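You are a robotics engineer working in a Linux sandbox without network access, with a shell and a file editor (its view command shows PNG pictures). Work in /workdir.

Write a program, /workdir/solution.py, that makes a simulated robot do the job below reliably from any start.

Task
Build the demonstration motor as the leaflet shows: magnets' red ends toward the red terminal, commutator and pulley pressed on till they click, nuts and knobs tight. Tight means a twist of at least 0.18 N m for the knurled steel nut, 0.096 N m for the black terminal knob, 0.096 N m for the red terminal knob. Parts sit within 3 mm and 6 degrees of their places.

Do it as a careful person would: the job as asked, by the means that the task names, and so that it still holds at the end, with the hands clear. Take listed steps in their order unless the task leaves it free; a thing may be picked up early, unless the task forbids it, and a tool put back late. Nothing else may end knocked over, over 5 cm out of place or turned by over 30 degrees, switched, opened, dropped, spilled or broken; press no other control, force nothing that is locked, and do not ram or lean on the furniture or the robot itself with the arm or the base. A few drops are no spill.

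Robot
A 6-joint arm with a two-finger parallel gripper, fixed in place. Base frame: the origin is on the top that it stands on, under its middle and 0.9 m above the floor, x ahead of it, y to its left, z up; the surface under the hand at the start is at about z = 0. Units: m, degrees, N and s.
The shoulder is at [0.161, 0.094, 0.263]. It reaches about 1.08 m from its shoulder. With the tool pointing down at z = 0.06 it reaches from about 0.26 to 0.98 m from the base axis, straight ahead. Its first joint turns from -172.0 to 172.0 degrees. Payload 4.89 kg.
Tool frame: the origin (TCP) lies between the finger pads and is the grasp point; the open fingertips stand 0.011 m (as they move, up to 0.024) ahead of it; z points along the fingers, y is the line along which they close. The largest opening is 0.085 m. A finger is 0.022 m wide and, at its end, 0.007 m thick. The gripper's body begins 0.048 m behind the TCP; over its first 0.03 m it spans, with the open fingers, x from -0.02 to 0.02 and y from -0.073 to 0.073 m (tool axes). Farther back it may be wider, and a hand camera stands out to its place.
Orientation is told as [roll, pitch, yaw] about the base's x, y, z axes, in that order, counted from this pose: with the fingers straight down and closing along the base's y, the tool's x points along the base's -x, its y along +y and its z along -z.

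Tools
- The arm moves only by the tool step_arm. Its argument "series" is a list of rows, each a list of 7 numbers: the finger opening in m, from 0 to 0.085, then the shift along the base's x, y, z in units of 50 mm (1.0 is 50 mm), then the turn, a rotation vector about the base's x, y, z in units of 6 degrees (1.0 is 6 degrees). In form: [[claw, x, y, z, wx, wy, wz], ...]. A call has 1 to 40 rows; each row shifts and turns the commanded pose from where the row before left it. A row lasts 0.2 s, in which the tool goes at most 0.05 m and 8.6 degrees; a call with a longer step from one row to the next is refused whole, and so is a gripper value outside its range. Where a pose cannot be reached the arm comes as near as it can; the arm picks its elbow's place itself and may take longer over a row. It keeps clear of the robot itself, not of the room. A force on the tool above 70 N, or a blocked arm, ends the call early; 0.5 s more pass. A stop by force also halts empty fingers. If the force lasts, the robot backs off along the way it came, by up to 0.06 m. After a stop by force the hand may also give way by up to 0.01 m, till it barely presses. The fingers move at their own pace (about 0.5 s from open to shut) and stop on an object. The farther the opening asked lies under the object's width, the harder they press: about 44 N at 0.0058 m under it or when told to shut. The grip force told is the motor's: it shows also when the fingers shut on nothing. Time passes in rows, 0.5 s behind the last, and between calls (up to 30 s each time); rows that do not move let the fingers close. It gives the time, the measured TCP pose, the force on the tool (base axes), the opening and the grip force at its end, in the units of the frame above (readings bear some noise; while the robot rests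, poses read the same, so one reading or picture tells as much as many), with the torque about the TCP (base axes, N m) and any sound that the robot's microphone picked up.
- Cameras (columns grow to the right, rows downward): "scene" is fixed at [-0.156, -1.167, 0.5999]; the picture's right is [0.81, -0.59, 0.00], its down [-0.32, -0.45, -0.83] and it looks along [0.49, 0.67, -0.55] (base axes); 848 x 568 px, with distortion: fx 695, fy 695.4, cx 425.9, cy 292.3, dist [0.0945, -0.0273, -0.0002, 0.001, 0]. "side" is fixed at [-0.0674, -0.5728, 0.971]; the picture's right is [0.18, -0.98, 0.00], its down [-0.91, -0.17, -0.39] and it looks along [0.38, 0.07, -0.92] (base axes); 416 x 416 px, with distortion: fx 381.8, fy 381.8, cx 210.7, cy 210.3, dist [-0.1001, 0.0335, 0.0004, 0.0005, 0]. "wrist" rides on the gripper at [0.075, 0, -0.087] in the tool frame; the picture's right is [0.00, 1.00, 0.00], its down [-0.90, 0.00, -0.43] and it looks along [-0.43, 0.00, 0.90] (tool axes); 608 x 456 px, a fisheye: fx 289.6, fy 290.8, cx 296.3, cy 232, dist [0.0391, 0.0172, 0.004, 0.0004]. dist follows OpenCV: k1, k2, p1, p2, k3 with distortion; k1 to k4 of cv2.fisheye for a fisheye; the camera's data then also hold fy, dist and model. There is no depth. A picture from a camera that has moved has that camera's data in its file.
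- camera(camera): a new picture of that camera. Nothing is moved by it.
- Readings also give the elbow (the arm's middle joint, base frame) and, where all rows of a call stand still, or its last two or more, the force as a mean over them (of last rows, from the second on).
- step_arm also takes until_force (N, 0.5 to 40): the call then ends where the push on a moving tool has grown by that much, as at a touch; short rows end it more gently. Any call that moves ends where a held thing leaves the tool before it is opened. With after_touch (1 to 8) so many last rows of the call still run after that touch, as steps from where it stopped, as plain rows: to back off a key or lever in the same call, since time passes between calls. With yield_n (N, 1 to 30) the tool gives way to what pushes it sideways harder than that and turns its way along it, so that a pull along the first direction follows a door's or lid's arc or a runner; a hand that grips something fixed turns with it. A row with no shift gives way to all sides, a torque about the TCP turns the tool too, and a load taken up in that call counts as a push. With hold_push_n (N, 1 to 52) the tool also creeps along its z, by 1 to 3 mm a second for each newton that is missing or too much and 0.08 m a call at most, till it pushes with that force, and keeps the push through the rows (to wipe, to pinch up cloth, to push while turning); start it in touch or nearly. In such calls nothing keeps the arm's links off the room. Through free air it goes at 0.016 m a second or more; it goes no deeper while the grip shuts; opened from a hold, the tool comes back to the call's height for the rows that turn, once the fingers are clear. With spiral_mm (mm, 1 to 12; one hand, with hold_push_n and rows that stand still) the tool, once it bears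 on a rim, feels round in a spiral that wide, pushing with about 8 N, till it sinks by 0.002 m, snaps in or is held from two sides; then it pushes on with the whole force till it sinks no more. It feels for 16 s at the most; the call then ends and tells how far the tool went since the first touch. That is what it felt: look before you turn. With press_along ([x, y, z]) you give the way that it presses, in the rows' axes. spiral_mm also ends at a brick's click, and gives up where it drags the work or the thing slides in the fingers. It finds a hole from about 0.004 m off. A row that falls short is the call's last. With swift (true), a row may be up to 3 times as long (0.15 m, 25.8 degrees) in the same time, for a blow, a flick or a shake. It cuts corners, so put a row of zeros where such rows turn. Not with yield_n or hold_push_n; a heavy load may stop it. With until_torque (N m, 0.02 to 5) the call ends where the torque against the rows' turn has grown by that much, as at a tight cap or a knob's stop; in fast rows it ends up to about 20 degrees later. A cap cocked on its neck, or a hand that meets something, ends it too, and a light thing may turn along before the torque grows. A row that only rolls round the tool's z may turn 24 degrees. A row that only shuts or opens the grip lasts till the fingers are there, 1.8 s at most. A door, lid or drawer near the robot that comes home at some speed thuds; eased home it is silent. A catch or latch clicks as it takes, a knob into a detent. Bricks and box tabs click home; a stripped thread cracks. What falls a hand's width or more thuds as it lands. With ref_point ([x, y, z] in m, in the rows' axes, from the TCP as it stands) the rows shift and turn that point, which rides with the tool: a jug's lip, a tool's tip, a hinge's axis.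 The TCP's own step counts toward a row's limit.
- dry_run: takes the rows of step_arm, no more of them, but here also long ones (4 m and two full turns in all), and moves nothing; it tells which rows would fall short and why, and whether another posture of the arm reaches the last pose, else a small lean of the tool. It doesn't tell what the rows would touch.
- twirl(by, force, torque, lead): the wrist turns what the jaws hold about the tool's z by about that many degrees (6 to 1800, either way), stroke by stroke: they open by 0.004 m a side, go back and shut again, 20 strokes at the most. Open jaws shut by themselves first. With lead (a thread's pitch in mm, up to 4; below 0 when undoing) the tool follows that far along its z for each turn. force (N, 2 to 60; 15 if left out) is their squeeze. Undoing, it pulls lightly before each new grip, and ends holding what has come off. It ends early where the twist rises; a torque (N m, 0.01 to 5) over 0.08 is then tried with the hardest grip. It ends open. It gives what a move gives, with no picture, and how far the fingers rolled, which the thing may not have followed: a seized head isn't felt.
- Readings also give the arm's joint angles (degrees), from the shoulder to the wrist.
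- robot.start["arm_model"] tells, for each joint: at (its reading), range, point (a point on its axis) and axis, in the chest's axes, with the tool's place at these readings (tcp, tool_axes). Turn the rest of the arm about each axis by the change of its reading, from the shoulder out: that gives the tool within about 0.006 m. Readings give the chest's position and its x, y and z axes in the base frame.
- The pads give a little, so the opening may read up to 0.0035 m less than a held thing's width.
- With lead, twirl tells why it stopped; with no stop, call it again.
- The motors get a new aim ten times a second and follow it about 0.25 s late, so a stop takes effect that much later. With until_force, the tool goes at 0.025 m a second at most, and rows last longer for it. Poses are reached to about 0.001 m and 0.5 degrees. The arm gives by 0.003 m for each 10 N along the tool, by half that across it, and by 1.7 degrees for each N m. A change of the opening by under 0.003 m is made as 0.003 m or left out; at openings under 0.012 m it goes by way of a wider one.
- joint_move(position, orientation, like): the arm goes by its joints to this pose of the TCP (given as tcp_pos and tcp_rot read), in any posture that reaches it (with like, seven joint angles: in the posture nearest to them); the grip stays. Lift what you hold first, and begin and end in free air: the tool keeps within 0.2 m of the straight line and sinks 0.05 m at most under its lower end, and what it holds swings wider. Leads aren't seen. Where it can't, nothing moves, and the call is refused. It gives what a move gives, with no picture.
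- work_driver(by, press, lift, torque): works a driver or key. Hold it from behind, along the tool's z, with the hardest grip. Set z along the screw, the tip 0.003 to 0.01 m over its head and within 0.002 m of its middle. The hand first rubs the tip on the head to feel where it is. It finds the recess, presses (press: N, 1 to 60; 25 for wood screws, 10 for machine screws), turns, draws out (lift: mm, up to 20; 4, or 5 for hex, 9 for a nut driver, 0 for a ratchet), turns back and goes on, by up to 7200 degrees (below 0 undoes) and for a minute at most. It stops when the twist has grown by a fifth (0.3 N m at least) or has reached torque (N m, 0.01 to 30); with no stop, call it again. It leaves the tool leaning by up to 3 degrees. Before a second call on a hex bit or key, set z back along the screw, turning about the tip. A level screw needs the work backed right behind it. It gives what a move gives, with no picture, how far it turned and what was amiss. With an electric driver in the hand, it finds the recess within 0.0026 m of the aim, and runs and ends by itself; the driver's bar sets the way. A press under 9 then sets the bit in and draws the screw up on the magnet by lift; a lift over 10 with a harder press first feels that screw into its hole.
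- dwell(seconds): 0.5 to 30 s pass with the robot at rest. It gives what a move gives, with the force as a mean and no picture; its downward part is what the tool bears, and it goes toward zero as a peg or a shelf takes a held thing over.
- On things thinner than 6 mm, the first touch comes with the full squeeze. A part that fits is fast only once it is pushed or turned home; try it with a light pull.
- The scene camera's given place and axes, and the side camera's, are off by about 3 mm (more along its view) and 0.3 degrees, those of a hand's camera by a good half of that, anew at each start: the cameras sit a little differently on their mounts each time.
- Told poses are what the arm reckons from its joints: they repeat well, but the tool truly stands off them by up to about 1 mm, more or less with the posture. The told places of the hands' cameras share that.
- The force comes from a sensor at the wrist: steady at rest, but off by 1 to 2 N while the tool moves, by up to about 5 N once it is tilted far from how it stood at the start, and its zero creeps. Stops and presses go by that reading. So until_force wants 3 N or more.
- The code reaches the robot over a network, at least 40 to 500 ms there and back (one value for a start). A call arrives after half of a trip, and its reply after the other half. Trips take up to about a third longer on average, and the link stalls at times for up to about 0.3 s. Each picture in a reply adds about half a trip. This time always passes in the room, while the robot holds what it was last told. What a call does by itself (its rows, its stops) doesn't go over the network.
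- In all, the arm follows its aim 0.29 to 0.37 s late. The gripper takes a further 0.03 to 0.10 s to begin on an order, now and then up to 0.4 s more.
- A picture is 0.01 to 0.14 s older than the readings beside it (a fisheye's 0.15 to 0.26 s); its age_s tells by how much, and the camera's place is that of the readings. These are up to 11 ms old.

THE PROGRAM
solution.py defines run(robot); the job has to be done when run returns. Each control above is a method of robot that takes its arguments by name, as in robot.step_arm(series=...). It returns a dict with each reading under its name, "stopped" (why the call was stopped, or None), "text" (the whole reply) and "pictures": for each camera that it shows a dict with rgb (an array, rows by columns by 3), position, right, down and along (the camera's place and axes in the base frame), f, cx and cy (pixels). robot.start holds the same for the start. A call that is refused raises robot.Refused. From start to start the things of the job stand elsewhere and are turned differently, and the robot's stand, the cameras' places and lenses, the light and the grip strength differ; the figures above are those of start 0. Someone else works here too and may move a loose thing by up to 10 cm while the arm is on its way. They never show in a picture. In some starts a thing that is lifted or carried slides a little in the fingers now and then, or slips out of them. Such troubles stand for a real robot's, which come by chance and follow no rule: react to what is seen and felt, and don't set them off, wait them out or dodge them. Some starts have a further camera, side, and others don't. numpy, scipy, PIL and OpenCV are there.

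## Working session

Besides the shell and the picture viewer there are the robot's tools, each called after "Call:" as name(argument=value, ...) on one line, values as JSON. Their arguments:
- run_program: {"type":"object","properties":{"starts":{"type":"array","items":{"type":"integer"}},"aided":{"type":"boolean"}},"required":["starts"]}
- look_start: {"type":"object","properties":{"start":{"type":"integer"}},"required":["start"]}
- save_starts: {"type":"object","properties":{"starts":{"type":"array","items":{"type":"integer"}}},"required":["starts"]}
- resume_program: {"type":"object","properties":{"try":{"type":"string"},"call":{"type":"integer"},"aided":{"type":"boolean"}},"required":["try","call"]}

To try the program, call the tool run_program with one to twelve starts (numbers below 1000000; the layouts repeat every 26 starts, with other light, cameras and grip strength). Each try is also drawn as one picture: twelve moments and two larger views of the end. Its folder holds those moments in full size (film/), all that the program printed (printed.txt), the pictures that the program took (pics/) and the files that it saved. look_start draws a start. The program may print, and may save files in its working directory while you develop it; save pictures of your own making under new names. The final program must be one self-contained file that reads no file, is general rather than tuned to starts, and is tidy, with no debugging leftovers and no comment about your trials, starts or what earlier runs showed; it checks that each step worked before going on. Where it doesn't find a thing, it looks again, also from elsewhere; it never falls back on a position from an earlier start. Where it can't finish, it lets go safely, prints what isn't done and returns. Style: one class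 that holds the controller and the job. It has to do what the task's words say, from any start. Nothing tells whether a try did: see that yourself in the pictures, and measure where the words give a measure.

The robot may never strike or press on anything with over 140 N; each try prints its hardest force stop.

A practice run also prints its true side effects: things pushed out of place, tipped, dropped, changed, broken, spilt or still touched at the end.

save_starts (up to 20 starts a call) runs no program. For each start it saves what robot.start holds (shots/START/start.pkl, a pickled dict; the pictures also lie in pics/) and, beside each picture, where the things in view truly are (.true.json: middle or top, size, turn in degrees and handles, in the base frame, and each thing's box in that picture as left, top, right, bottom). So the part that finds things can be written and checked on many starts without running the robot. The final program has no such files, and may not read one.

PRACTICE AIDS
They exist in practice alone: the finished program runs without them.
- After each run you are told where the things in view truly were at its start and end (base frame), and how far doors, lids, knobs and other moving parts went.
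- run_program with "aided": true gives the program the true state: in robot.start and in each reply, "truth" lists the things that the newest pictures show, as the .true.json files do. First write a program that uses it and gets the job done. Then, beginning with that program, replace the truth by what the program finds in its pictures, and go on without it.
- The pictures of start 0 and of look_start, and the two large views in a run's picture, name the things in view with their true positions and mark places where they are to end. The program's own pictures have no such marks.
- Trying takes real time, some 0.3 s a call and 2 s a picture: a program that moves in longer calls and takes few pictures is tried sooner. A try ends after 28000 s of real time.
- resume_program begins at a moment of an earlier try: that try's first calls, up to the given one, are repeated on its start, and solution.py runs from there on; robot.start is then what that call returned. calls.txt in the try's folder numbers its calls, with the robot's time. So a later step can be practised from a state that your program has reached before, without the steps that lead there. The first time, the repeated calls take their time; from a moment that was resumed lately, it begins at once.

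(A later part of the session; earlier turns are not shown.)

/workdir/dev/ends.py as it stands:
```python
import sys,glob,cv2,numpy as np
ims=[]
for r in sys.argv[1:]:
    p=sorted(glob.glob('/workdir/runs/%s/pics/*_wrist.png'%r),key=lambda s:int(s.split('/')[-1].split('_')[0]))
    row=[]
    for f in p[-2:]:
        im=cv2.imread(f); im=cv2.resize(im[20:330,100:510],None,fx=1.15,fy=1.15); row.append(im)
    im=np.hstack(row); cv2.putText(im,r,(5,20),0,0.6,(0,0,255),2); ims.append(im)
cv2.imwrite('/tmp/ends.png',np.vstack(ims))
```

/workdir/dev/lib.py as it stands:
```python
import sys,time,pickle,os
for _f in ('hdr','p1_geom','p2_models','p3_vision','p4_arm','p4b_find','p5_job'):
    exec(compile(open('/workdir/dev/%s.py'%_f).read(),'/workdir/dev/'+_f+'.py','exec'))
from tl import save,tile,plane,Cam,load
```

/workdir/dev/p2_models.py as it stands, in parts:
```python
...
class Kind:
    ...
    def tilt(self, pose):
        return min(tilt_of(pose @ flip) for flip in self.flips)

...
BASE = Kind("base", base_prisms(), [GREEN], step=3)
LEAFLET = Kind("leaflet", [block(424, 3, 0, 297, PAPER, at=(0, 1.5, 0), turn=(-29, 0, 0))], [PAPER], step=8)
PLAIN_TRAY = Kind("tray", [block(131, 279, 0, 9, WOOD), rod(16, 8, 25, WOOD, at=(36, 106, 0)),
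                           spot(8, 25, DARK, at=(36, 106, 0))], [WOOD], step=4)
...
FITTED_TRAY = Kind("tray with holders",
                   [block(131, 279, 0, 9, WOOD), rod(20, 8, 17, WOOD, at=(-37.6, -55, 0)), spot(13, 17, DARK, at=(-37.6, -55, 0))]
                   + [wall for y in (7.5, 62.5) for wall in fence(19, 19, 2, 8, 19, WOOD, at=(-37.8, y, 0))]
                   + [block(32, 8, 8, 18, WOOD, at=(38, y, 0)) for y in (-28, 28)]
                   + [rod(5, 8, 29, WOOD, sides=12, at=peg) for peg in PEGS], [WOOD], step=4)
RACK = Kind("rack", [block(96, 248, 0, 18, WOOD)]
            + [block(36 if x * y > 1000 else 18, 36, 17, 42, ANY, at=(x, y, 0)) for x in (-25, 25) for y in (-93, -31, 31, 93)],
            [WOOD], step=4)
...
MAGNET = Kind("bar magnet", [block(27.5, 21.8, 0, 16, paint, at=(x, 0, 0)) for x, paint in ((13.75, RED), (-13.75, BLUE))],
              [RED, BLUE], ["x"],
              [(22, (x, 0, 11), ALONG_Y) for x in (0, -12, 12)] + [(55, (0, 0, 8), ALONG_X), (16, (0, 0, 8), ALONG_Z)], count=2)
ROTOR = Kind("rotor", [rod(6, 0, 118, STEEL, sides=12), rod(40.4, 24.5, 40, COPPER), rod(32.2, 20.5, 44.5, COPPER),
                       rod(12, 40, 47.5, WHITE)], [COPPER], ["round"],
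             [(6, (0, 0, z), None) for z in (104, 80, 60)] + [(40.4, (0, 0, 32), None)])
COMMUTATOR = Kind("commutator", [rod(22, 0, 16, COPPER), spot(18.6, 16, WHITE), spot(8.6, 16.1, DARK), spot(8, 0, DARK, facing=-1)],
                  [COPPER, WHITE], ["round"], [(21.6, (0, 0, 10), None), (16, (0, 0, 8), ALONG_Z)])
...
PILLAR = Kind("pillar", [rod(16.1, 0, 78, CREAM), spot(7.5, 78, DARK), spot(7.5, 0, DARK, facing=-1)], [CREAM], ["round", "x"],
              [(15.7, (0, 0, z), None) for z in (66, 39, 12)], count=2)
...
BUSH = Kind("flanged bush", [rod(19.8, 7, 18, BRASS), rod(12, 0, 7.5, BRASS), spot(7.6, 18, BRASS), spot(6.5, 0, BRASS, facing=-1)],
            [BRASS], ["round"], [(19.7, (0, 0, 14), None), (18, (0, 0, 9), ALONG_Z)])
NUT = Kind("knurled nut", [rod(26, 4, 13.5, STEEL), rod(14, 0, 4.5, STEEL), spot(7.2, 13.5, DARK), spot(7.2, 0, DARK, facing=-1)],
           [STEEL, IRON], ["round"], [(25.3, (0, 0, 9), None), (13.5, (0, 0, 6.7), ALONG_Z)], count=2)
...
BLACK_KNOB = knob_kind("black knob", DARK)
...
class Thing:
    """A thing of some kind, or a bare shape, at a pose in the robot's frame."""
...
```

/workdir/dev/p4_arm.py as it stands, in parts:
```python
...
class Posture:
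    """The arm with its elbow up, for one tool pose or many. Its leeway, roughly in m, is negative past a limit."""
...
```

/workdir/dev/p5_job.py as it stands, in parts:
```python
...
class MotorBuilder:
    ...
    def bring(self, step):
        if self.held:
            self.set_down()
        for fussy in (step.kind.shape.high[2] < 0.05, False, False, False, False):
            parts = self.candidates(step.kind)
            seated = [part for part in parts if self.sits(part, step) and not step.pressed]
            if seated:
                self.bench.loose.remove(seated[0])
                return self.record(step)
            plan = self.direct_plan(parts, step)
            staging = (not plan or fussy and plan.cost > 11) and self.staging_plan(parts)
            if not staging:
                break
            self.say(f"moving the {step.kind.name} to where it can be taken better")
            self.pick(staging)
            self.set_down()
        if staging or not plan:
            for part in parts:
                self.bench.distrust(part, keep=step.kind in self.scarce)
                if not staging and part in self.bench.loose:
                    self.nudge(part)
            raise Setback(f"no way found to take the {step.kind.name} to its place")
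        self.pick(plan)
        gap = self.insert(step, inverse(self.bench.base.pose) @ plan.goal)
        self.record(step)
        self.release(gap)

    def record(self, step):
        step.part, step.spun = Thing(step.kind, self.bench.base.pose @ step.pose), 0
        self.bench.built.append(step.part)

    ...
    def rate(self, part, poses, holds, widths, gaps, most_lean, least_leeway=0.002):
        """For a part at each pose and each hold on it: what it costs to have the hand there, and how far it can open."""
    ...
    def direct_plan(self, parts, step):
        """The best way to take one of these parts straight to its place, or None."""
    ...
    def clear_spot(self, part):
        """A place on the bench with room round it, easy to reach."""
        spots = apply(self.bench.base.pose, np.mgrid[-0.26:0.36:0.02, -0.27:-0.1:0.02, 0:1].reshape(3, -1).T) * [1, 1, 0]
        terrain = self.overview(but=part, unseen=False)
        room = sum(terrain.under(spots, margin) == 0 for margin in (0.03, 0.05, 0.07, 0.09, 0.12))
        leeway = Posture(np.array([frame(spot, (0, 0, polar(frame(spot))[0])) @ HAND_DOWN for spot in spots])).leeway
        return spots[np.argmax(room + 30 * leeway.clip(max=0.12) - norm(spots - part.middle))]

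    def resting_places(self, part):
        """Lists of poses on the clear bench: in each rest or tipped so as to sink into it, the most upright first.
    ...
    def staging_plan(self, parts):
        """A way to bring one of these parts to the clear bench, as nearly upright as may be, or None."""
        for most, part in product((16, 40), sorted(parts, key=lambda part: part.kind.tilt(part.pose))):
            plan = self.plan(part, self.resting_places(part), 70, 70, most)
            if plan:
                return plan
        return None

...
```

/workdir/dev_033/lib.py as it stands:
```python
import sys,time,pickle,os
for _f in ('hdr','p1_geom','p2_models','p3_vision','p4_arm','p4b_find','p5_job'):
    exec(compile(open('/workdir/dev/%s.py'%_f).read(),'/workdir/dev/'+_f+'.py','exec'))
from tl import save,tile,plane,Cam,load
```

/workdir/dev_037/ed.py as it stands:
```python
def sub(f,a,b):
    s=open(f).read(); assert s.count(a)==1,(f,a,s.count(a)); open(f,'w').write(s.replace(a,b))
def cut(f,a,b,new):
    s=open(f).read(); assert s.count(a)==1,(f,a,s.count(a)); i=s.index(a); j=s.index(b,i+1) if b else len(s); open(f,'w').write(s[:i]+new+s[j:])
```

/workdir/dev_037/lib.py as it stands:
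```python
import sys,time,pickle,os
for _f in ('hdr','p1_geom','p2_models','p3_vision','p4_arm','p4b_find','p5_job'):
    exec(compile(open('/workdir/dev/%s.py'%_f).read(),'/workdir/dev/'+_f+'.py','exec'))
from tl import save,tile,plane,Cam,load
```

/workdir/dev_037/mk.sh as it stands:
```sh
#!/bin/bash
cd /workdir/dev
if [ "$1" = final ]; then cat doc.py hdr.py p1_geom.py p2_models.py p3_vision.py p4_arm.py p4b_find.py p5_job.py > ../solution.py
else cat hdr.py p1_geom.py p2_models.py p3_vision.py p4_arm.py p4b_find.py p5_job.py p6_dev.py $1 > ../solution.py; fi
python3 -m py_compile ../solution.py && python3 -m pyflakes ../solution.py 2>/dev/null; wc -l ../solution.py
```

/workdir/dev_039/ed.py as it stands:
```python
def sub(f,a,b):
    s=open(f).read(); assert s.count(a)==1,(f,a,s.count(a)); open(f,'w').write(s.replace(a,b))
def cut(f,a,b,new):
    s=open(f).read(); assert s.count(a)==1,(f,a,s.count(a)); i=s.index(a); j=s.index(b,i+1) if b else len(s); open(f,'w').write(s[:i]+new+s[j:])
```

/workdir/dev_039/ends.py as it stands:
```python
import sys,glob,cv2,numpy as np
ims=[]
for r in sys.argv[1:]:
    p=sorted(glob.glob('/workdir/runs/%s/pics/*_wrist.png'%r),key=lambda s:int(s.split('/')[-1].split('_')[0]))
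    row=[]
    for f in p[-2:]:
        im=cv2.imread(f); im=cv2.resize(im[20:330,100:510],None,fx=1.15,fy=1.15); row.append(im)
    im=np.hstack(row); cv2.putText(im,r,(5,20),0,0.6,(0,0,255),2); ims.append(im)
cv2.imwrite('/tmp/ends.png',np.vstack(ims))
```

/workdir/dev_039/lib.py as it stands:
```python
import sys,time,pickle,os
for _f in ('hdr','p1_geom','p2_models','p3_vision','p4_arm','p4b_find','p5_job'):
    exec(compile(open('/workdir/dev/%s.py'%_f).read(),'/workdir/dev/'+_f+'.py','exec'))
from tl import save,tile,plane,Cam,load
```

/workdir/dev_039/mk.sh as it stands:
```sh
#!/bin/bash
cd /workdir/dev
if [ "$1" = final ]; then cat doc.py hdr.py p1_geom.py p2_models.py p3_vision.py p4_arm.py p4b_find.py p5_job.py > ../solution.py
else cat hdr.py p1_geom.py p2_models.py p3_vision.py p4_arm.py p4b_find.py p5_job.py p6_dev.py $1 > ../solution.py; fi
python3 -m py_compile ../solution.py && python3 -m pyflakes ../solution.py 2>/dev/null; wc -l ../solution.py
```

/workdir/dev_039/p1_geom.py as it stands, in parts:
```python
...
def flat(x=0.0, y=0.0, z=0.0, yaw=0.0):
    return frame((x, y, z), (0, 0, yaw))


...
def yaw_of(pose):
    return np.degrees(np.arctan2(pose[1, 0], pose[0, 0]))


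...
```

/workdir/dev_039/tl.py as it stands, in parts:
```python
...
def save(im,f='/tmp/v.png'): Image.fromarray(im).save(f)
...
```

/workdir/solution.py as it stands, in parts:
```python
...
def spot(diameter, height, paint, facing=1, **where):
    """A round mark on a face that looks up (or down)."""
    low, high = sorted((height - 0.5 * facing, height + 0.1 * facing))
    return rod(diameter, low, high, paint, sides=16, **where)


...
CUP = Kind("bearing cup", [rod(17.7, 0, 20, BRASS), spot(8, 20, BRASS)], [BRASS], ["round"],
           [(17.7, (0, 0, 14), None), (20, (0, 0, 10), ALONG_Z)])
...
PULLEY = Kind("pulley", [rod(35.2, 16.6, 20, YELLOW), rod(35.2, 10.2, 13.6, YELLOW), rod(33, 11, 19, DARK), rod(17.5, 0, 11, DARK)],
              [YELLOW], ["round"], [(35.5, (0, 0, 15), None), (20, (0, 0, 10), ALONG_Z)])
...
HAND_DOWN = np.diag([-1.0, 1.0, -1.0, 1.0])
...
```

Call:
run_program(starts=[208,209,210,211])

```text
start 208: the program ran to its end; ended at 1360 s after 578 calls; force stops 0; side effects: none; picture: runs/041_start208/film.png
truly, at the start (base frame, m): bearing cup middle [0.419, -0.575, 0.01], turned 103.0 degrees; wound rotor middle [0.431, -0.624, 0.059], turned 177.0 degrees; pole shoe middle [0.451, -0.469, 0.023], turned 133.0 degrees; bar magnet middle [0.438, -0.261, 0.017], turned -151.0 degrees; brush holder middle [0.379, -0.718, 0.043], turned 90.0 degrees; bridge pillar middle [0.432, -0.704, 0.048], turned -90.0 degrees; pole shoe middle [0.268, -0.273, 0.032], turned -56.0 degrees; bar magnet middle [0.344, -0.366, 0.017], turned 119.0 degrees; brush holder middle [0.325, -0.718, 0.043], turned 90.0 degrees; bridge pillar middle [0.432, -0.77, 0.048], turned -90.0 degrees; bearing bridge middle [0.317, -0.775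, 0.022], turned -90.0 degrees; flanged bush middle [0.105, -0.584, 0.009], turned -44.0 degrees; copper commutator middle [0.377, -0.234, 0.008], turned -118.0 degrees; knurled steel nut middle [0.289, -0.876, 0.007], turned -49.0 degrees; black terminal knob middle [0.379, -0.624, 0.009], turned -27.0 degrees; knurled steel nut middle [0.363, -0.885, 0.007], turned -80.0 degrees
truly, at the end (base frame, m): bearing cup middle [0.282, -0.525, 0.03], turned -154.0 degrees; wound rotor middle [0.282, -0.525, 0.083], turned 166.0 degrees; pole shoe middle [0.282, -0.495, 0.043], turned 90.0 degrees; bar magnet middle [0.282, -0.599, 0.046], turned -90.0 degrees; brush holder middle [0.252, -0.499, 0.054], turned 140.0 degrees; bridge pillar middle [0.23, -0.524, 0.059], turned -134.0 degrees; pole shoe middle [0.282, -0.554, 0.043], turned -90.0 degrees; bar magnet middle [0.282, -0.449, 0.046], turned -91.0 degrees; brush holder middle [0.312, -0.55, 0.054], turned -40.0 degrees; bridge pillar middle [0.334, -0.525, 0.059], turned -137.0 degrees; bearing bridge middle [0.282, -0.525, 0.101], turned -91.0 degrees; flanged bush middle [0.282, -0.525, 0.107], turned -6.0 degrees; copper commutator middle [0.282, -0.525, 0.08], turned -85.0 degrees; knurled steel nut middle [0.334, -0.525, 0.112], turned -77.0 degrees; black terminal knob middle [0.234, -0.428, 0.037], turned -92.0 degrees; knurled steel nut middle [0.23, -0.524, 0.112], turned 176.0 degrees
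  109 s  bearing cup: done
  138 s  first pole shoe: done
  163 s  second pole shoe: done
  192 s  first magnet: done
  220 s  second magnet: done
  254 s  rotor: done
  303 s  commutator: done
  337 s  first brush holder: done
  370 s  second brush holder: done
  414 s  first pillar: done
  443 s  second pillar: done
  502 s  bridge: done
  517 s  taking the flanged bush: the fingers didn't close on it as they should
  573 s  flanged bush: done
  717 s  first nut: done
  876 s  second nut: done
  876 s  moving the pulley to where it can be taken better
  963 s  pulley: done
 1167 s  red knob: done
 1342 s  black knob: done
 1360 s  the motor is built

start 209: the program ran to its end; ended at 1683 s after 775 calls; force stops 0; side effects: none; picture: runs/041_start209/film.png
truly, at the start (base frame, m): bearing cup middle [0.026, -0.511, 0.01], turned -115.0 degrees; wound rotor middle [0.475, -0.359, 0.059], turned -78.0 degrees; pole shoe middle [0.206, -0.468, 0.032], turned 63.0 degrees; bar magnet middle [0.325, -0.341, 0.016], turned 75.0 degrees; brush holder middle [0.329, -0.818, 0.043], turned 90.0 degrees; bridge pillar middle [0.382, -0.804, 0.048], turned -90.0 degrees; pole shoe middle [0.366, -0.538, 0.023], turned -106.0 degrees; bar magnet middle [0.131, -0.386, 0.017], turned -64.0 degrees; brush holder middle [0.275, -0.818, 0.043], turned 90.0 degrees; bridge pillar middle [0.382, -0.87, 0.048], turned -90.0 degrees; bearing bridge middle [0.267, -0.875, 0.022], turned -90.0 degrees; flanged bush middle [0.021, -0.736, 0.009], turned 107.0 degrees; copper commutator middle [0.128, -0.472, 0.017], turned -160.0 degrees; knurled steel nut middle [0.087, -0.652, 0.007], turned 103.0 degrees; black terminal knob middle [0.363, -0.591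, 0.009], turned 77.0 degrees; knurled steel nut middle [0.002, -0.82, 0.007], turned 109.0 degrees
truly, at the end (base frame, m): bearing cup middle [0.231, -0.625, 0.03], turned -107.0 degrees; wound rotor middle [0.231, -0.625, 0.083], turned -116.0 degrees; pole shoe middle [0.232, -0.594, 0.043], turned 89.0 degrees; bar magnet middle [0.232, -0.55, 0.046], turned -90.0 degrees; brush holder middle [0.202, -0.599, 0.054], turned 140.0 degrees; bridge pillar middle [0.283, -0.624, 0.059], turned -132.0 degrees; pole shoe middle [0.231, -0.654, 0.043], turned -90.0 degrees; bar magnet middle [0.231, -0.699, 0.046], turned -90.0 degrees; brush holder middle [0.261, -0.65, 0.054], turned -40.0 degrees; bridge pillar middle [0.18, -0.625, 0.059], turned -147.0 degrees; bearing bridge middle [0.231, -0.624, 0.101], turned -90.0 degrees; flanged bush middle [0.231, -0.625, 0.107], turned 121.0 degrees; copper commutator middle [0.231, -0.625, 0.08], turned 159.0 degrees; knurled steel nut middle [0.283, -0.625, 0.112], turned 91.0 degrees; black terminal knob middle [0.184, -0.528, 0.037], turned 35.0 degrees; knurled steel nut middle [0.179, -0.624, 0.112], turned 94.0 degrees
  124 s  bearing cup: done
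  154 s  first pole shoe: done
  179 s  second pole shoe: done
  222 s  first magnet: done
  222 s  moving the bar magnet to where it can be taken better
  260 s  moving the bar magnet to where it can be taken better
  293 s  moving the bar magnet to where it can be taken better
  325 s  moving the bar magnet to where it can be taken better
  356 s  moving the bar magnet to where it can be taken better
  377 s  no way found to take the bar magnet to its place
  388 s  moving the bar magnet to where it can be taken better
  420 s  moving the bar magnet to where it can be taken better
  453 s  moving the bar magnet to where it can be taken better
  485 s  moving the bar magnet to where it can be taken better
  516 s  moving the bar magnet to where it can be taken better
  537 s  no way found to take the bar magnet to its place
  548 s  moving the bar magnet to where it can be taken better
  614 s  second magnet: done
  648 s  rotor: done
  725 s  commutator: done
  759 s  first brush holder: done
  792 s  second brush holder: done
  863 s  first pillar: done
  891 s  second pillar: done
  934 s  bridge: done
  968 s  flanged bush: done
 1106 s  first nut: done
 1244 s  second nut: done
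 1294 s  pulley: done
 1488 s  red knob: done
 1664 s  black knob: done
 1683 s  the motor is built

start 210: the program ran to its end; ended at 1276 s after 576 calls; force stops 0; side effects: none; picture: runs/041_start210/film.png
truly, at the start (base frame, m): bearing cup middle [0.374, 0.481, 0.01], turned -171.0 degrees; wound rotor middle [0.051, 0.461, 0.068], turned -20.0 degrees; pole shoe middle [-0.129, 0.589, 0.023], turned -171.0 degrees; bar magnet middle [0.288, 0.393, 0.008], turned -179.0 degrees; brush holder middle [0.326, 0.775, 0.043], turned -136.0 degrees; bridge pillar middle [0.279, 0.803, 0.048], turned 44.0 degrees; pole shoe middle [0.097, 0.629, 0.023], turned -21.0 degrees; bar magnet middle [0.156, 0.663, 0.008], turned 89.0 degrees; brush holder middle [0.364, 0.736, 0.043], turned -136.0 degrees; bridge pillar middle [0.327, 0.849, 0.048], turned 44.0 degrees; bearing bridge middle [0.41, 0.769, 0.022], turned 44.0 degrees; flanged bush middle [0.393, 0.71, 0.018], turned 112.0 degrees; copper commutator middle [0.096, 0.56, 0.008], turned 118.0 degrees; knurled steel nut middle [0.402, 0.905, 0.007], turned 80.0 degrees; black terminal knob middle [0.384, 0.571, 0.009], turned -155.0 degrees; knurled steel nut middle [0.547, 0.598, 0.007], turned 130.0 degrees
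truly, at the end (base frame, m): bearing cup middle [0.243, 0.569, 0.03], turned -130.0 degrees; wound rotor middle [0.243, 0.569, 0.083], turned -43.0 degrees; pole shoe middle [0.222, 0.548, 0.043], turned -136.0 degrees; bar magnet middle [0.297, 0.621, 0.046], turned 44.0 degrees; brush holder middle [0.246, 0.53, 0.054], turned -86.0 degrees; bridge pillar middle [0.207, 0.606, 0.059], turned -11.0 degrees; pole shoe middle [0.265, 0.59, 0.043], turned 43.0 degrees; bar magnet middle [0.189, 0.517, 0.046], turned 44.0 degrees; brush holder middle [0.241, 0.608, 0.054], turned 94.0 degrees; bridge pillar middle [0.279, 0.532, 0.059], turned -2.0 degrees; bearing bridge middle [0.243, 0.569, 0.101], turned 44.0 degrees; flanged bush middle [0.244, 0.569, 0.107], turned 53.0 degrees; copper commutator middle [0.243, 0.569, 0.08], turned 106.0 degrees; knurled steel nut middle [0.279, 0.531, 0.112], turned 37.0 degrees; black terminal knob middle [0.207, 0.468, 0.037], turned 157.0 degrees; knurled steel nut middle [0.207, 0.606, 0.112], turned 123.0 degrees
  100 s  bearing cup: done
  149 s  first pole shoe: done
  178 s  second pole shoe: done
  193 s  taking the bar magnet: the fingers didn't close on it as they should
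  286 s  first magnet: done
  307 s  second magnet: done
  334 s  rotor: done
  378 s  commutator: done
  409 s  first brush holder: done
  439 s  second brush holder: done
  470 s  first pillar: done
  496 s  second pillar: done
  528 s  bridge: done
  564 s  flanged bush: done
  695 s  first nut: done
  844 s  second nut: done
  886 s  pulley: done
 1088 s  red knob: done
 1260 s  black knob: done
 1276 s  the motor is built

start 211: the program ran to its end; ended at 1210 s after 561 calls; force stops 0; side effects: none; picture: runs/041_start211/film.png
truly, at the start (base frame, m): bearing cup middle [0.486, 0.074, 0.019], turned -23.0 degrees; wound rotor middle [0.393, -0.123, 0.068], turned 174.0 degrees; pole shoe middle [0.492, -0.028, 0.032], turned 31.0 degrees; bar magnet middle [0.219, -0.121, 0.008], turned -36.0 degrees; brush holder middle [0.776, -0.24, 0.043], turned 135.0 degrees; bridge pillar middle [0.803, -0.192, 0.048], turned -45.0 degrees; pole shoe middle [0.498, -0.293, 0.023], turned 139.0 degrees; bar magnet middle [0.417, -0.285, 0.008], turned -177.0 degrees; brush holder middle [0.738, -0.278, 0.043], turned 135.0 degrees; bridge pillar middle [0.85, -0.239, 0.048], turned -45.0 degrees; bearing bridge middle [0.772, -0.324, 0.022], turned -45.0 degrees; flanged bush middle [0.675, -0.053, 0.009], turned -170.0 degrees; copper commutator middle [0.596, 0.021, 0.008], turned 76.0 degrees; knurled steel nut middle [0.6, -0.458, 0.007], turned -106.0 degrees; black terminal knob middle [0.513, -0.341, 0.009], turned 130.0 degrees; knurled steel nut middle [0.459, -0.351, 0.007], turned -112.0 degrees
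truly, at the end (base frame, m): bearing cup middle [0.57, -0.172, 0.03], turned -22.0 degrees; wound rotor middle [0.571, -0.172, 0.083], turned -176.0 degrees; pole shoe middle [0.591, -0.193, 0.043], turned -45.0 degrees; bar magnet middle [0.517, -0.119, 0.046], turned -45.0 degrees; brush holder middle [0.531, -0.175, 0.054], turned -175.0 degrees; bridge pillar middle [0.607, -0.135, 0.059], turned -100.0 degrees; pole shoe middle [0.549, -0.151, 0.043], turned 135.0 degrees; bar magnet middle [0.623, -0.225, 0.046], turned -45.0 degrees; brush holder middle [0.609, -0.168, 0.054], turned 5.0 degrees; bridge pillar middle [0.534, -0.209, 0.059], turned -99.0 degrees; bearing bridge middle [0.57, -0.172, 0.101], turned -45.0 degrees; flanged bush middle [0.57, -0.172, 0.107], turned -180.0 degrees; copper commutator middle [0.571, -0.172, 0.08], turned 22.0 degrees; knurled steel nut middle [0.533, -0.208, 0.112], turned -113.0 degrees; black terminal knob middle [0.468, -0.138, 0.037], turned 73.0 degrees; knurled steel nut middle [0.607, -0.135, 0.112], turned -112.0 degrees
  114 s  bearing cup: done
  152 s  first pole shoe: done
  185 s  second pole shoe: done
  213 s  first magnet: done
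  237 s  second magnet: done
  264 s  rotor: done
  330 s  commutator: done
  367 s  first brush holder: done
  403 s  second brush holder: done
  434 s  first pillar: done
  462 s  second pillar: done
  493 s  bridge: done
  530 s  flanged bush: done
  662 s  first nut: done
  794 s  second nut: done
  835 s  pulley: done
 1021 s  red knob: done
 1195 s  black knob: done
 1210 s  the motor is built
```

```bash
cd /workdir; md5sum solution.py; ls runs | tail -6; cd dev; python3 ends.py 041_start208 041_start209 041_start210 041_start211
```

```text
be3ff77e2380c6b453f5f6c0ad2db80f  solution.py
040_start206
040_start207
041_start208
041_start209
041_start210
041_start211
```

View /tmp/ends.png

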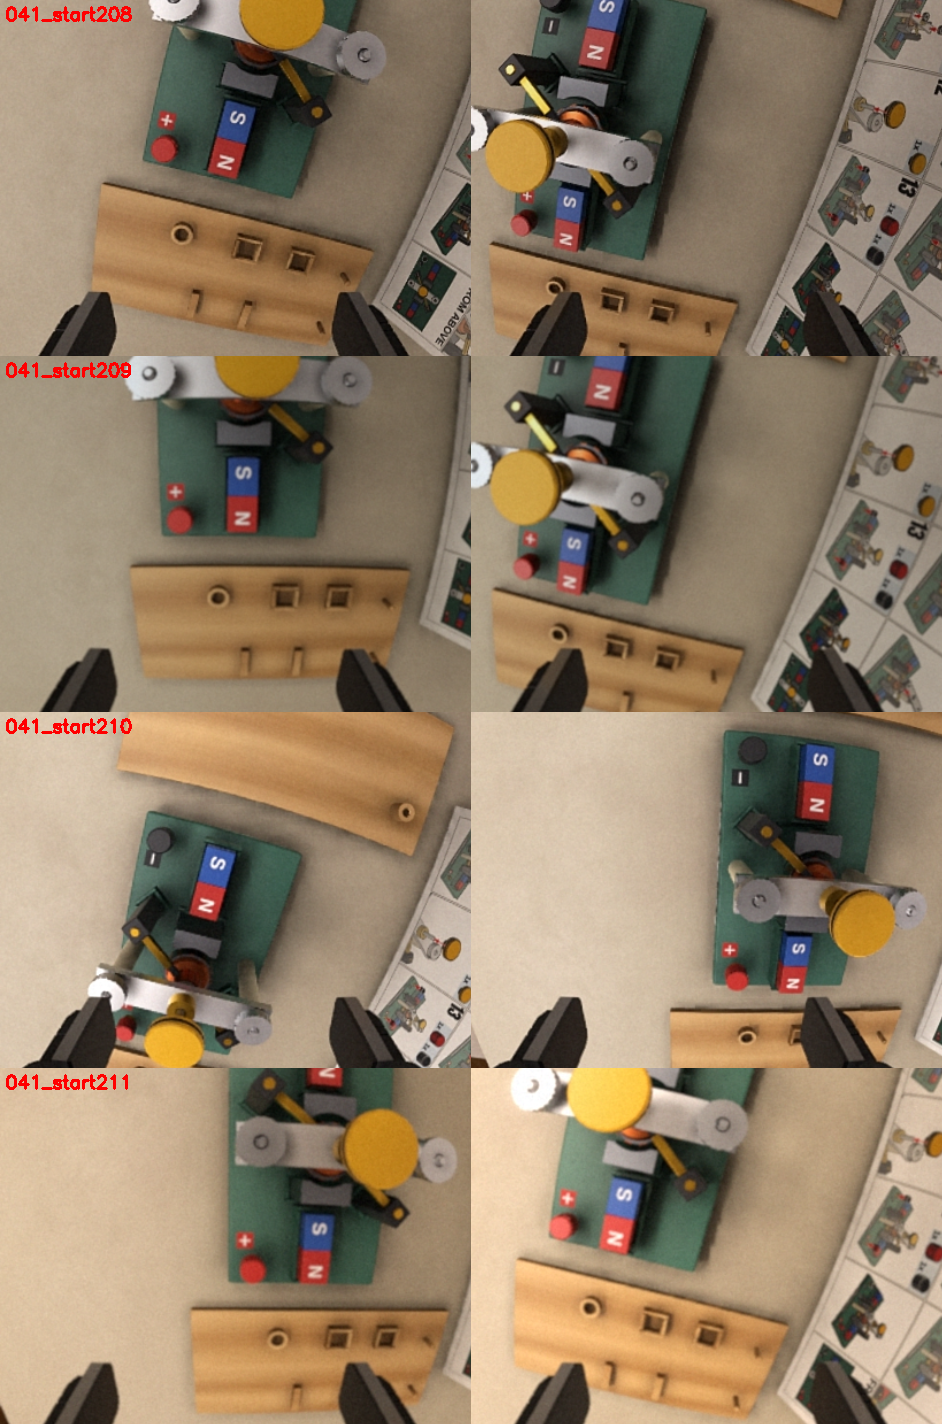

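```bash
cd /workdir/runs/041_start209; python3 - <<'E'
from PIL import Image, ImageDraw
import os
rows=[l.split() for l in open('calls.txt')]
cams=[(int(r[0]),float(r[1])) for r in rows if r[3]=='camera' and 222<float(r[1])<615]
print(len(cams),cams)
fs=[(n,t,'pics/%03d_wrist.png'%n) for n,t in cams if os.path.exists('pics/%03d_wrist.png'%n)]
sel=fs[:20]+fs[-12:]
o=Image.new('RGB',(8*240,4*240))
for i,(n,t,f) in enumerate(sel):
    im=Image.open(f).convert('RGB').crop((146,90,446,390)).resize((240,240)); ImageDraw.Draw(im).text((3,3),'%d t%.0f'%(n,t),fill=(255,0,255)); o.paste(im,(i%8*240,i//8*240))
o.save('/tmp/a.png')
E
```

```text
84 [(104, 222.1), (106, 229.9), (110, 237.1), (112, 243.2), (117, 251.2), (119, 254.0), (121, 256.9), (123, 259.9), (125, 267.5), (128, 272.9), (130, 275.6), (136, 284.8), (138, 287.6), (140, 290.5), (142, 293.5), (144, 299.5), (147, 305.3), (149, 308.3), (154, 316.2), (156, 319.1), (158, 321.9), (160, 324.9), (162, 330.8), (165, 336.6), (167, 339.4), (172, 347.2), (174, 350.0), (176, 352.8), (178, 355.8), (180, 361.6), (183, 367.2), (185, 370.0), (191, 379.4), (193, 382.3), (195, 385.2), (197, 388.2), (199, 393.9), (202, 399.4), (204, 402.4), (210, 411.6), (212, 414.5), (214, 417.4), (216, 420.4), (218, 426.5), (221, 432.1), (223, 434.9), (229, 444.8), (231, 447.8), (233, 450.6), (235, 453.6), (237, 459.7), (240, 465.5), (242, 468.5), (247, 476.7), (249, 479.5), (251, 482.4), (253, 485.4), (255, 491.6), (258, 497.0), (260, 499.8), (265, 507.9), (267, 510.8), (269, 513.7), (271, 516.8), (273, 522.7), (276, 528.5), (278, 531.4), (283, 539.6), (285, 542.6), (287, 545.4), (289, 548.5), (291, 554.3), (294, 560.0), (296, 562.9), (302, 572.1), (304, 574.9), (306, 577.7), (308, 580.7), (311, 588.9), (314, 594.5), (317, 601.6), (320, 606.5), (323,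 609.9), (327, 614.5)]
```

View /tmp/a.png

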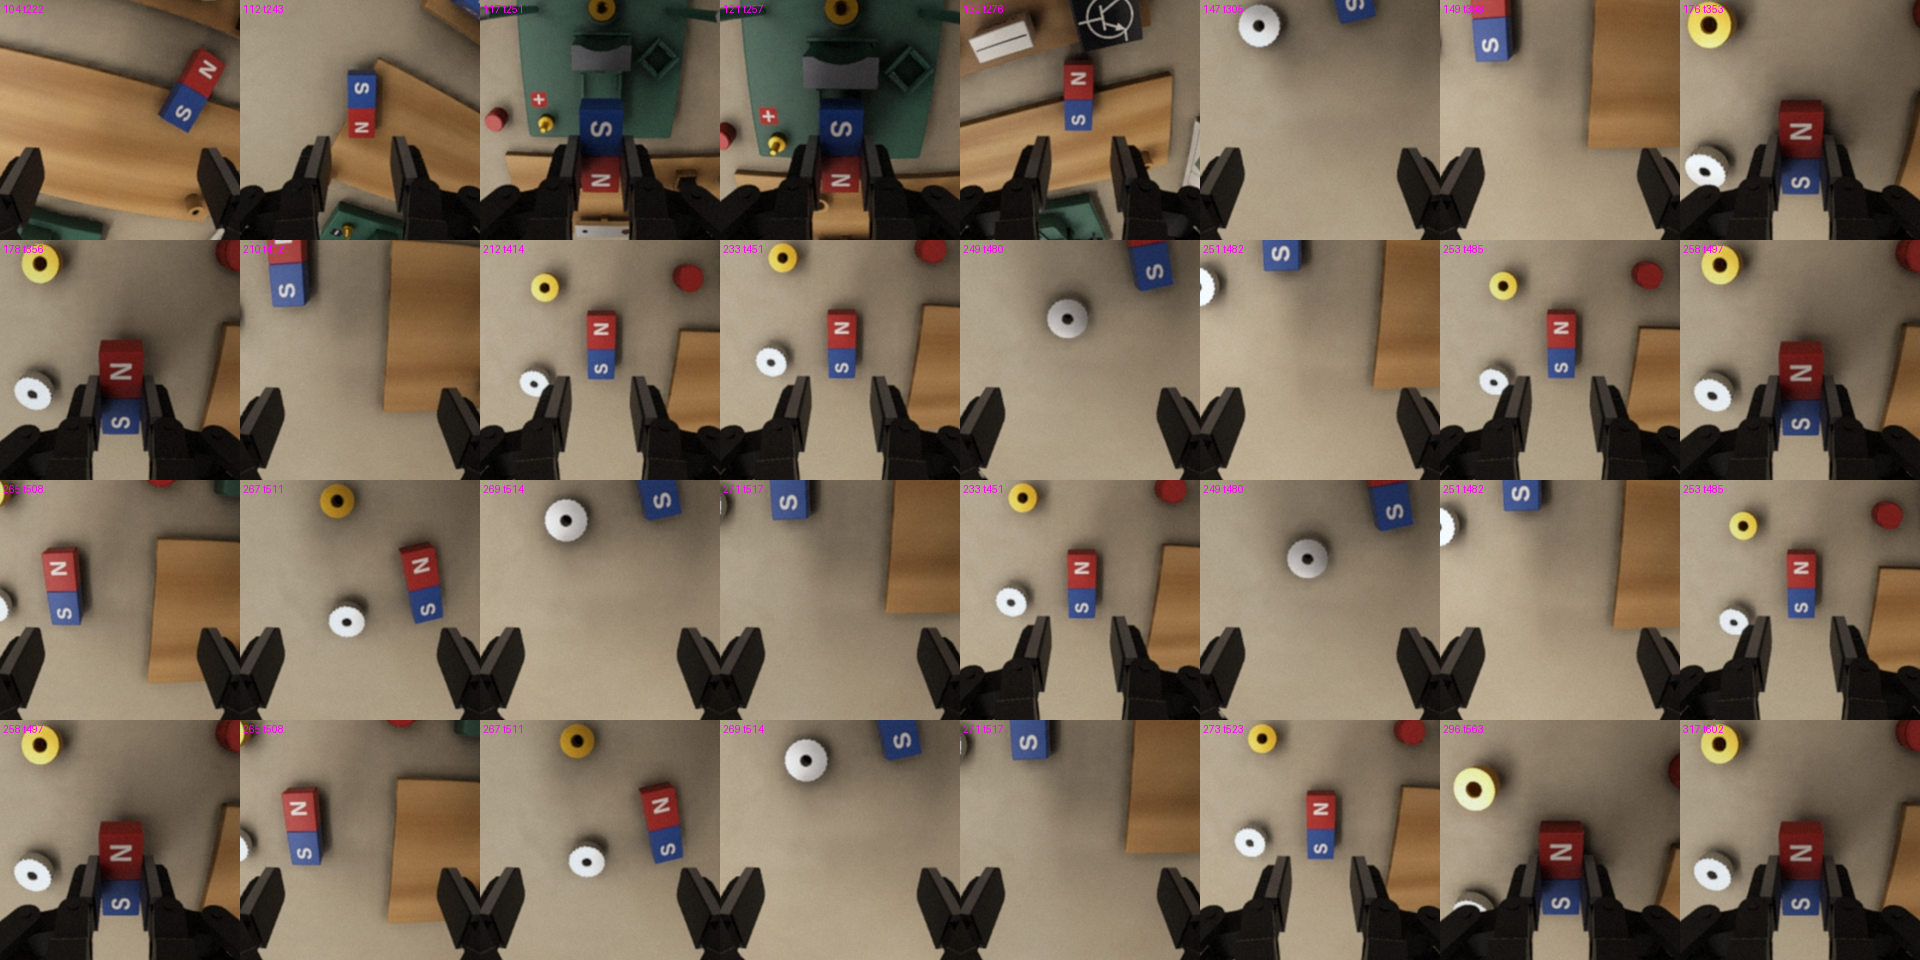

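```bash
cd /workdir/dev; cat > t42.py <<'E'
from lib import *
np.set_printoptions(precision=2,suppress=True,linewidth=200)
class R: Refused=KeyError
r=R(); r.start=dict(tcp_pos=np.array([.2,-.6,.2]),tcp_rot=[0,0,-70],width=.085,time=300); M=MotorBuilder(r); b=M.bench
B=flat(.2315,-.6245,0,-90); b.base=Thing(BASE,B)
b.fixtures+=[Thing(PLAIN_TRAY,B@flat(-.212,.035)),Thing(FITTED_TRAY,B@flat(.212,.035)),Thing(RACK,B@flat(-.378,.03)),Thing(LEAFLET,B@flat(-.001,.209))]
for s in M.steps[:4]: M.record(s)
for k,p in ((ROTOR,(.475,-.359,0)),(BUSH,(.021,-.736,0)),(NUT,(.087,-.652,0)),(NUT,(.002,-.82,0)),(BLACK_KNOB,(.363,-.591,0)),(COMMUTATOR,(.128,-.472,.009)),
            (PILLAR,(.382,-.804,.009)),(PILLAR,(.382,-.87,.009))): b.loose.append(Thing(k,flat(*p)))
part=Thing(MAGNET,flat(.325,-.341,.009,75)); b.loose.append(part); step=M.steps[4]
def stage():
    p=M.staging_plan([part]); hold=p.hold
    if FIX and part.kind.tilt(part.pose)<5: M.failed.append(part.pose@p.grasp)
    for goals in M.resting_places(part):
        costs,gaps=M.rate(part,goals,hold[None],np.array([p.width]),M.PICK_GAPS,70)
        if costs.min()<14: part.pose=goals[costs.argmin()]; return
for FIX in (0,1):
    part.pose=flat(.325,-.341,.009,75); M.failed=[]
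    for n in range(4):
        p=M.direct_plan([part],step); print(FIX,part.middle,'yaw %.0f'%yaw_of(part.pose),p and 'cost %.1f rolls %.0f %.0f'%(p.cost,Posture(part.pose@p.grasp).roll,Posture(p.goal@p.hold).roll),flush=True)
        if p: break
        stage()
for yaw in range(0,360,30):
    M.failed=[]; part.pose=flat(*part.pose[:3,3],yaw); p=M.direct_plan([part],step); print(yaw,p and round(float(p.cost),1),end='; ')
E
timeout 170 python3 t42.py
```

```text
0 [ 0.33 -0.34  0.02] yaw 75 cost 2.2 rolls -145 4
1 [ 0.33 -0.34  0.02] yaw 75 cost 2.2 rolls -145 4
0 1.9; 30 2.0; 60 2.1; 90 3.1; 120 6.8; 150 2.2; 180 2.1; 210 1.9; 240 1.8; 270 1.7; 300 1.7; 330 1.8; 
```

```bash
cd /workdir/dev; python3 - <<'E'
s=open('t42.py').read()
s=s[:s.index('for FIX in')]+'''
for FIX in (0,1):
    part.pose=flat(.325,-.341,.009,75); M.failed=[]; stage()
    for n in range(3):
        p=M.direct_plan([part],step); print(FIX,part.middle,'yaw %.0f'%yaw_of(part.pose),p and 'cost %.1f rolls %.0f %.0f'%(p.cost,Posture(part.pose@p.grasp).roll,Posture(p.goal@p.hold).roll),flush=True)
        if p: break
        stage()
for yaw in range(60,150,6):
    M.failed=[]; part.pose=flat(*part.pose[:3,3],yaw); p=M.direct_plan([part],step); print(yaw,p and round(float(p.cost),1),end='; ')
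'''
open('t42.py','w').write(s)
E
timeout 170 python3 t42.py; grep -n "class Posture" -A42 p4_arm.py
```

```text
0 [-0.04 -0.6   0.01] yaw 150 cost 6.2 rolls 101 4
1 [-0.04 -0.6   0.01] yaw 150 cost 6.2 rolls 101 4
60 None; 66 None; 72 None; 78 None; 84 7.7; 90 7.4; 96 7.3; 102 6.9; 108 6.6; 114 6.5; 120 6.5; 126 6.4; 132 6.3; 138 6.2; 144 6.2; 18:class Posture:
19-    """The arm with its elbow up, for one tool pose or many. Its leeway, roughly in m, is negative past a limit."""
20-
21-    SHOULDER = np.array([0.06, 0.0, 0.263])
22-    UPPER, FORE, SIDE, LINK, TOOL = 0.425, 0.392, 0.134, 0.1, 0.242
23-    MAST = np.array([-0.1, -0.18])
24-    MAST_GAPS = np.array([0.117, 0.1, 0.086, 0.088, 0.104, 0.09, 0.15])
25-
26-    def __init__(self, tool):
27-        x, z = tool[..., :3, 0], tool[..., :3, 2]
28-        wrist = tool[..., :3, 3] - self.TOOL * z - self.SHOULDER
29-        radius = np.maximum(norm(wrist[..., :2]), self.SIDE)
30-        swing = np.arctan2(wrist[..., 1], wrist[..., 0]) - np.arcsin(self.SIDE / radius)
31-        ahead = np.stack([np.cos(swing), np.sin(swing), 0 * swing], -1)
32-        left = np.cross(UP, ahead)
33-        link = unit(np.cross(z, left))
34-        end = wrist - self.LINK * link - self.SIDE * left
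35-        span = norm(end)
36-        cosine = (span ** 2 + self.UPPER ** 2 - self.FORE ** 2) / (2 * span * self.UPPER)
37-        lift = np.arctan2(dot(end, ahead), end[..., 2]) - np.arccos(np.clip(cosine, -1, 1))
38-        elbow = self.UPPER * (np.sin(lift)[..., None] * ahead + np.cos(lift)[..., None] * UP)
39-        self.roll = np.degrees(np.arctan2(dot(np.cross(x, link), z), -dot(x, link)))
40-        forearm = [end + k * (elbow - end) for k in np.linspace(0, 1, 6)]
41-        gaps = norm((np.stack(forearm + [elbow + self.SIDE * left], -2) + self.SHOULDER)[..., :2] - self.MAST)
42-        self.leeway = np.min([self.UPPER + self.FORE - 0.003 - span, span - 0.17, radius - 0.23, (gaps - self.MAST_GAPS).min(-1),
43-                              0.002 * (170 - np.abs(self.roll)), 0.2 * (0.9 - np.abs(dot(z, left)))], 0)
44-        self.links = np.stack(forearm[:3] + [end + k * left for k in (0.07, self.SIDE)]
45-                              + [wrist - self.LINK * link / 2], -2) + self.SHOULDER
46-
47-
48-def lean_of(tools):
49-    return np.degrees(np.arccos(np.clip(-tools[..., 2, 2], -1, 1)))
50-
51-
52-def upright_tools(tips, opening):
53-    """Poses of the hand pointing down with its fingertips at a point, 5 degrees apart, in the order of the wrist's roll."""
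54-    tools = np.array([flat(*tips + UP * tip_reach(opening), yaw) @ HAND_DOWN for yaw in range(0, 360, 5)])
55-    return tools[np.argsort(Posture(tools).roll)]
56-
57-
58-def polar(tool):
59-    """A tool pose as bearing, radius and height about the arm's column, and as heading and lean against that bearing."""
60-    offset = tool[:3, 3] - Posture.SHOULDER * [1, 1, 0]
```

```bash
cd /workdir/dev; python3 - <<'E'
from ed import *
sub('p5_job.py','''to where it can be taken better")
''','''to where it can be taken better")
            if not plan and step.kind.tilt(staging.part.pose) < 5:
                self.failed.append(staging.part.pose @ staging.grasp)
''')
s=open('t42.py').read()
s=s[:s.index('for FIX in')]+'''
b.loose.append(Thing(CUP,flat(-.02,-.56))); b.loose.append(Thing(PULLEY,flat(.0,-.44)))
for FIX in (0,1):
    M.failed=[]; part.pose=flat(.1,-.75); spot=M.clear_spot(part); part.pose=flat(*spot,0)
    yaws=[y for y in range(60,130,5) if abs(Posture(flat(*spot[:2],.01,y+180)@HAND_DOWN).roll)<3]; part.pose=flat(*spot,yaws[0])
    for n in range(4):
        p=M.direct_plan([part],step); print(FIX,part.middle,'yaw %.0f'%yaw_of(part.pose),p and 'cost %.1f rolls %.0f %.0f'%(p.cost,Posture(part.pose@p.grasp).roll,Posture(p.goal@p.hold).roll),flush=True)
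        if p: break
        stage()
'''
open('t42.py','w').write(s)
E
timeout 170 python3 t42.py; ./mk.sh final; cd ..; diff dev_039/final_041.py solution.py; cp solution.py dev_039/final_042.py
```

```text
0 [ 0.06 -0.78  0.01] yaw 80 None
0 [ 0.06 -0.78  0.01] yaw 90 None
0 [ 0.06 -0.78  0.01] yaw 90 None
0 [ 0.06 -0.78  0.01] yaw 90 None
1 [ 0.06 -0.78  0.01] yaw 80 None
1 [ 0.06 -0.78  0.01] yaw 60 cost 3.0 rolls -160 4
2253 ../solution.py
1498a1499,1500
>             if not plan and step.kind.tilt(staging.part.pose) < 5:
>                 self.failed.append(staging.part.pose @ staging.grasp)
```

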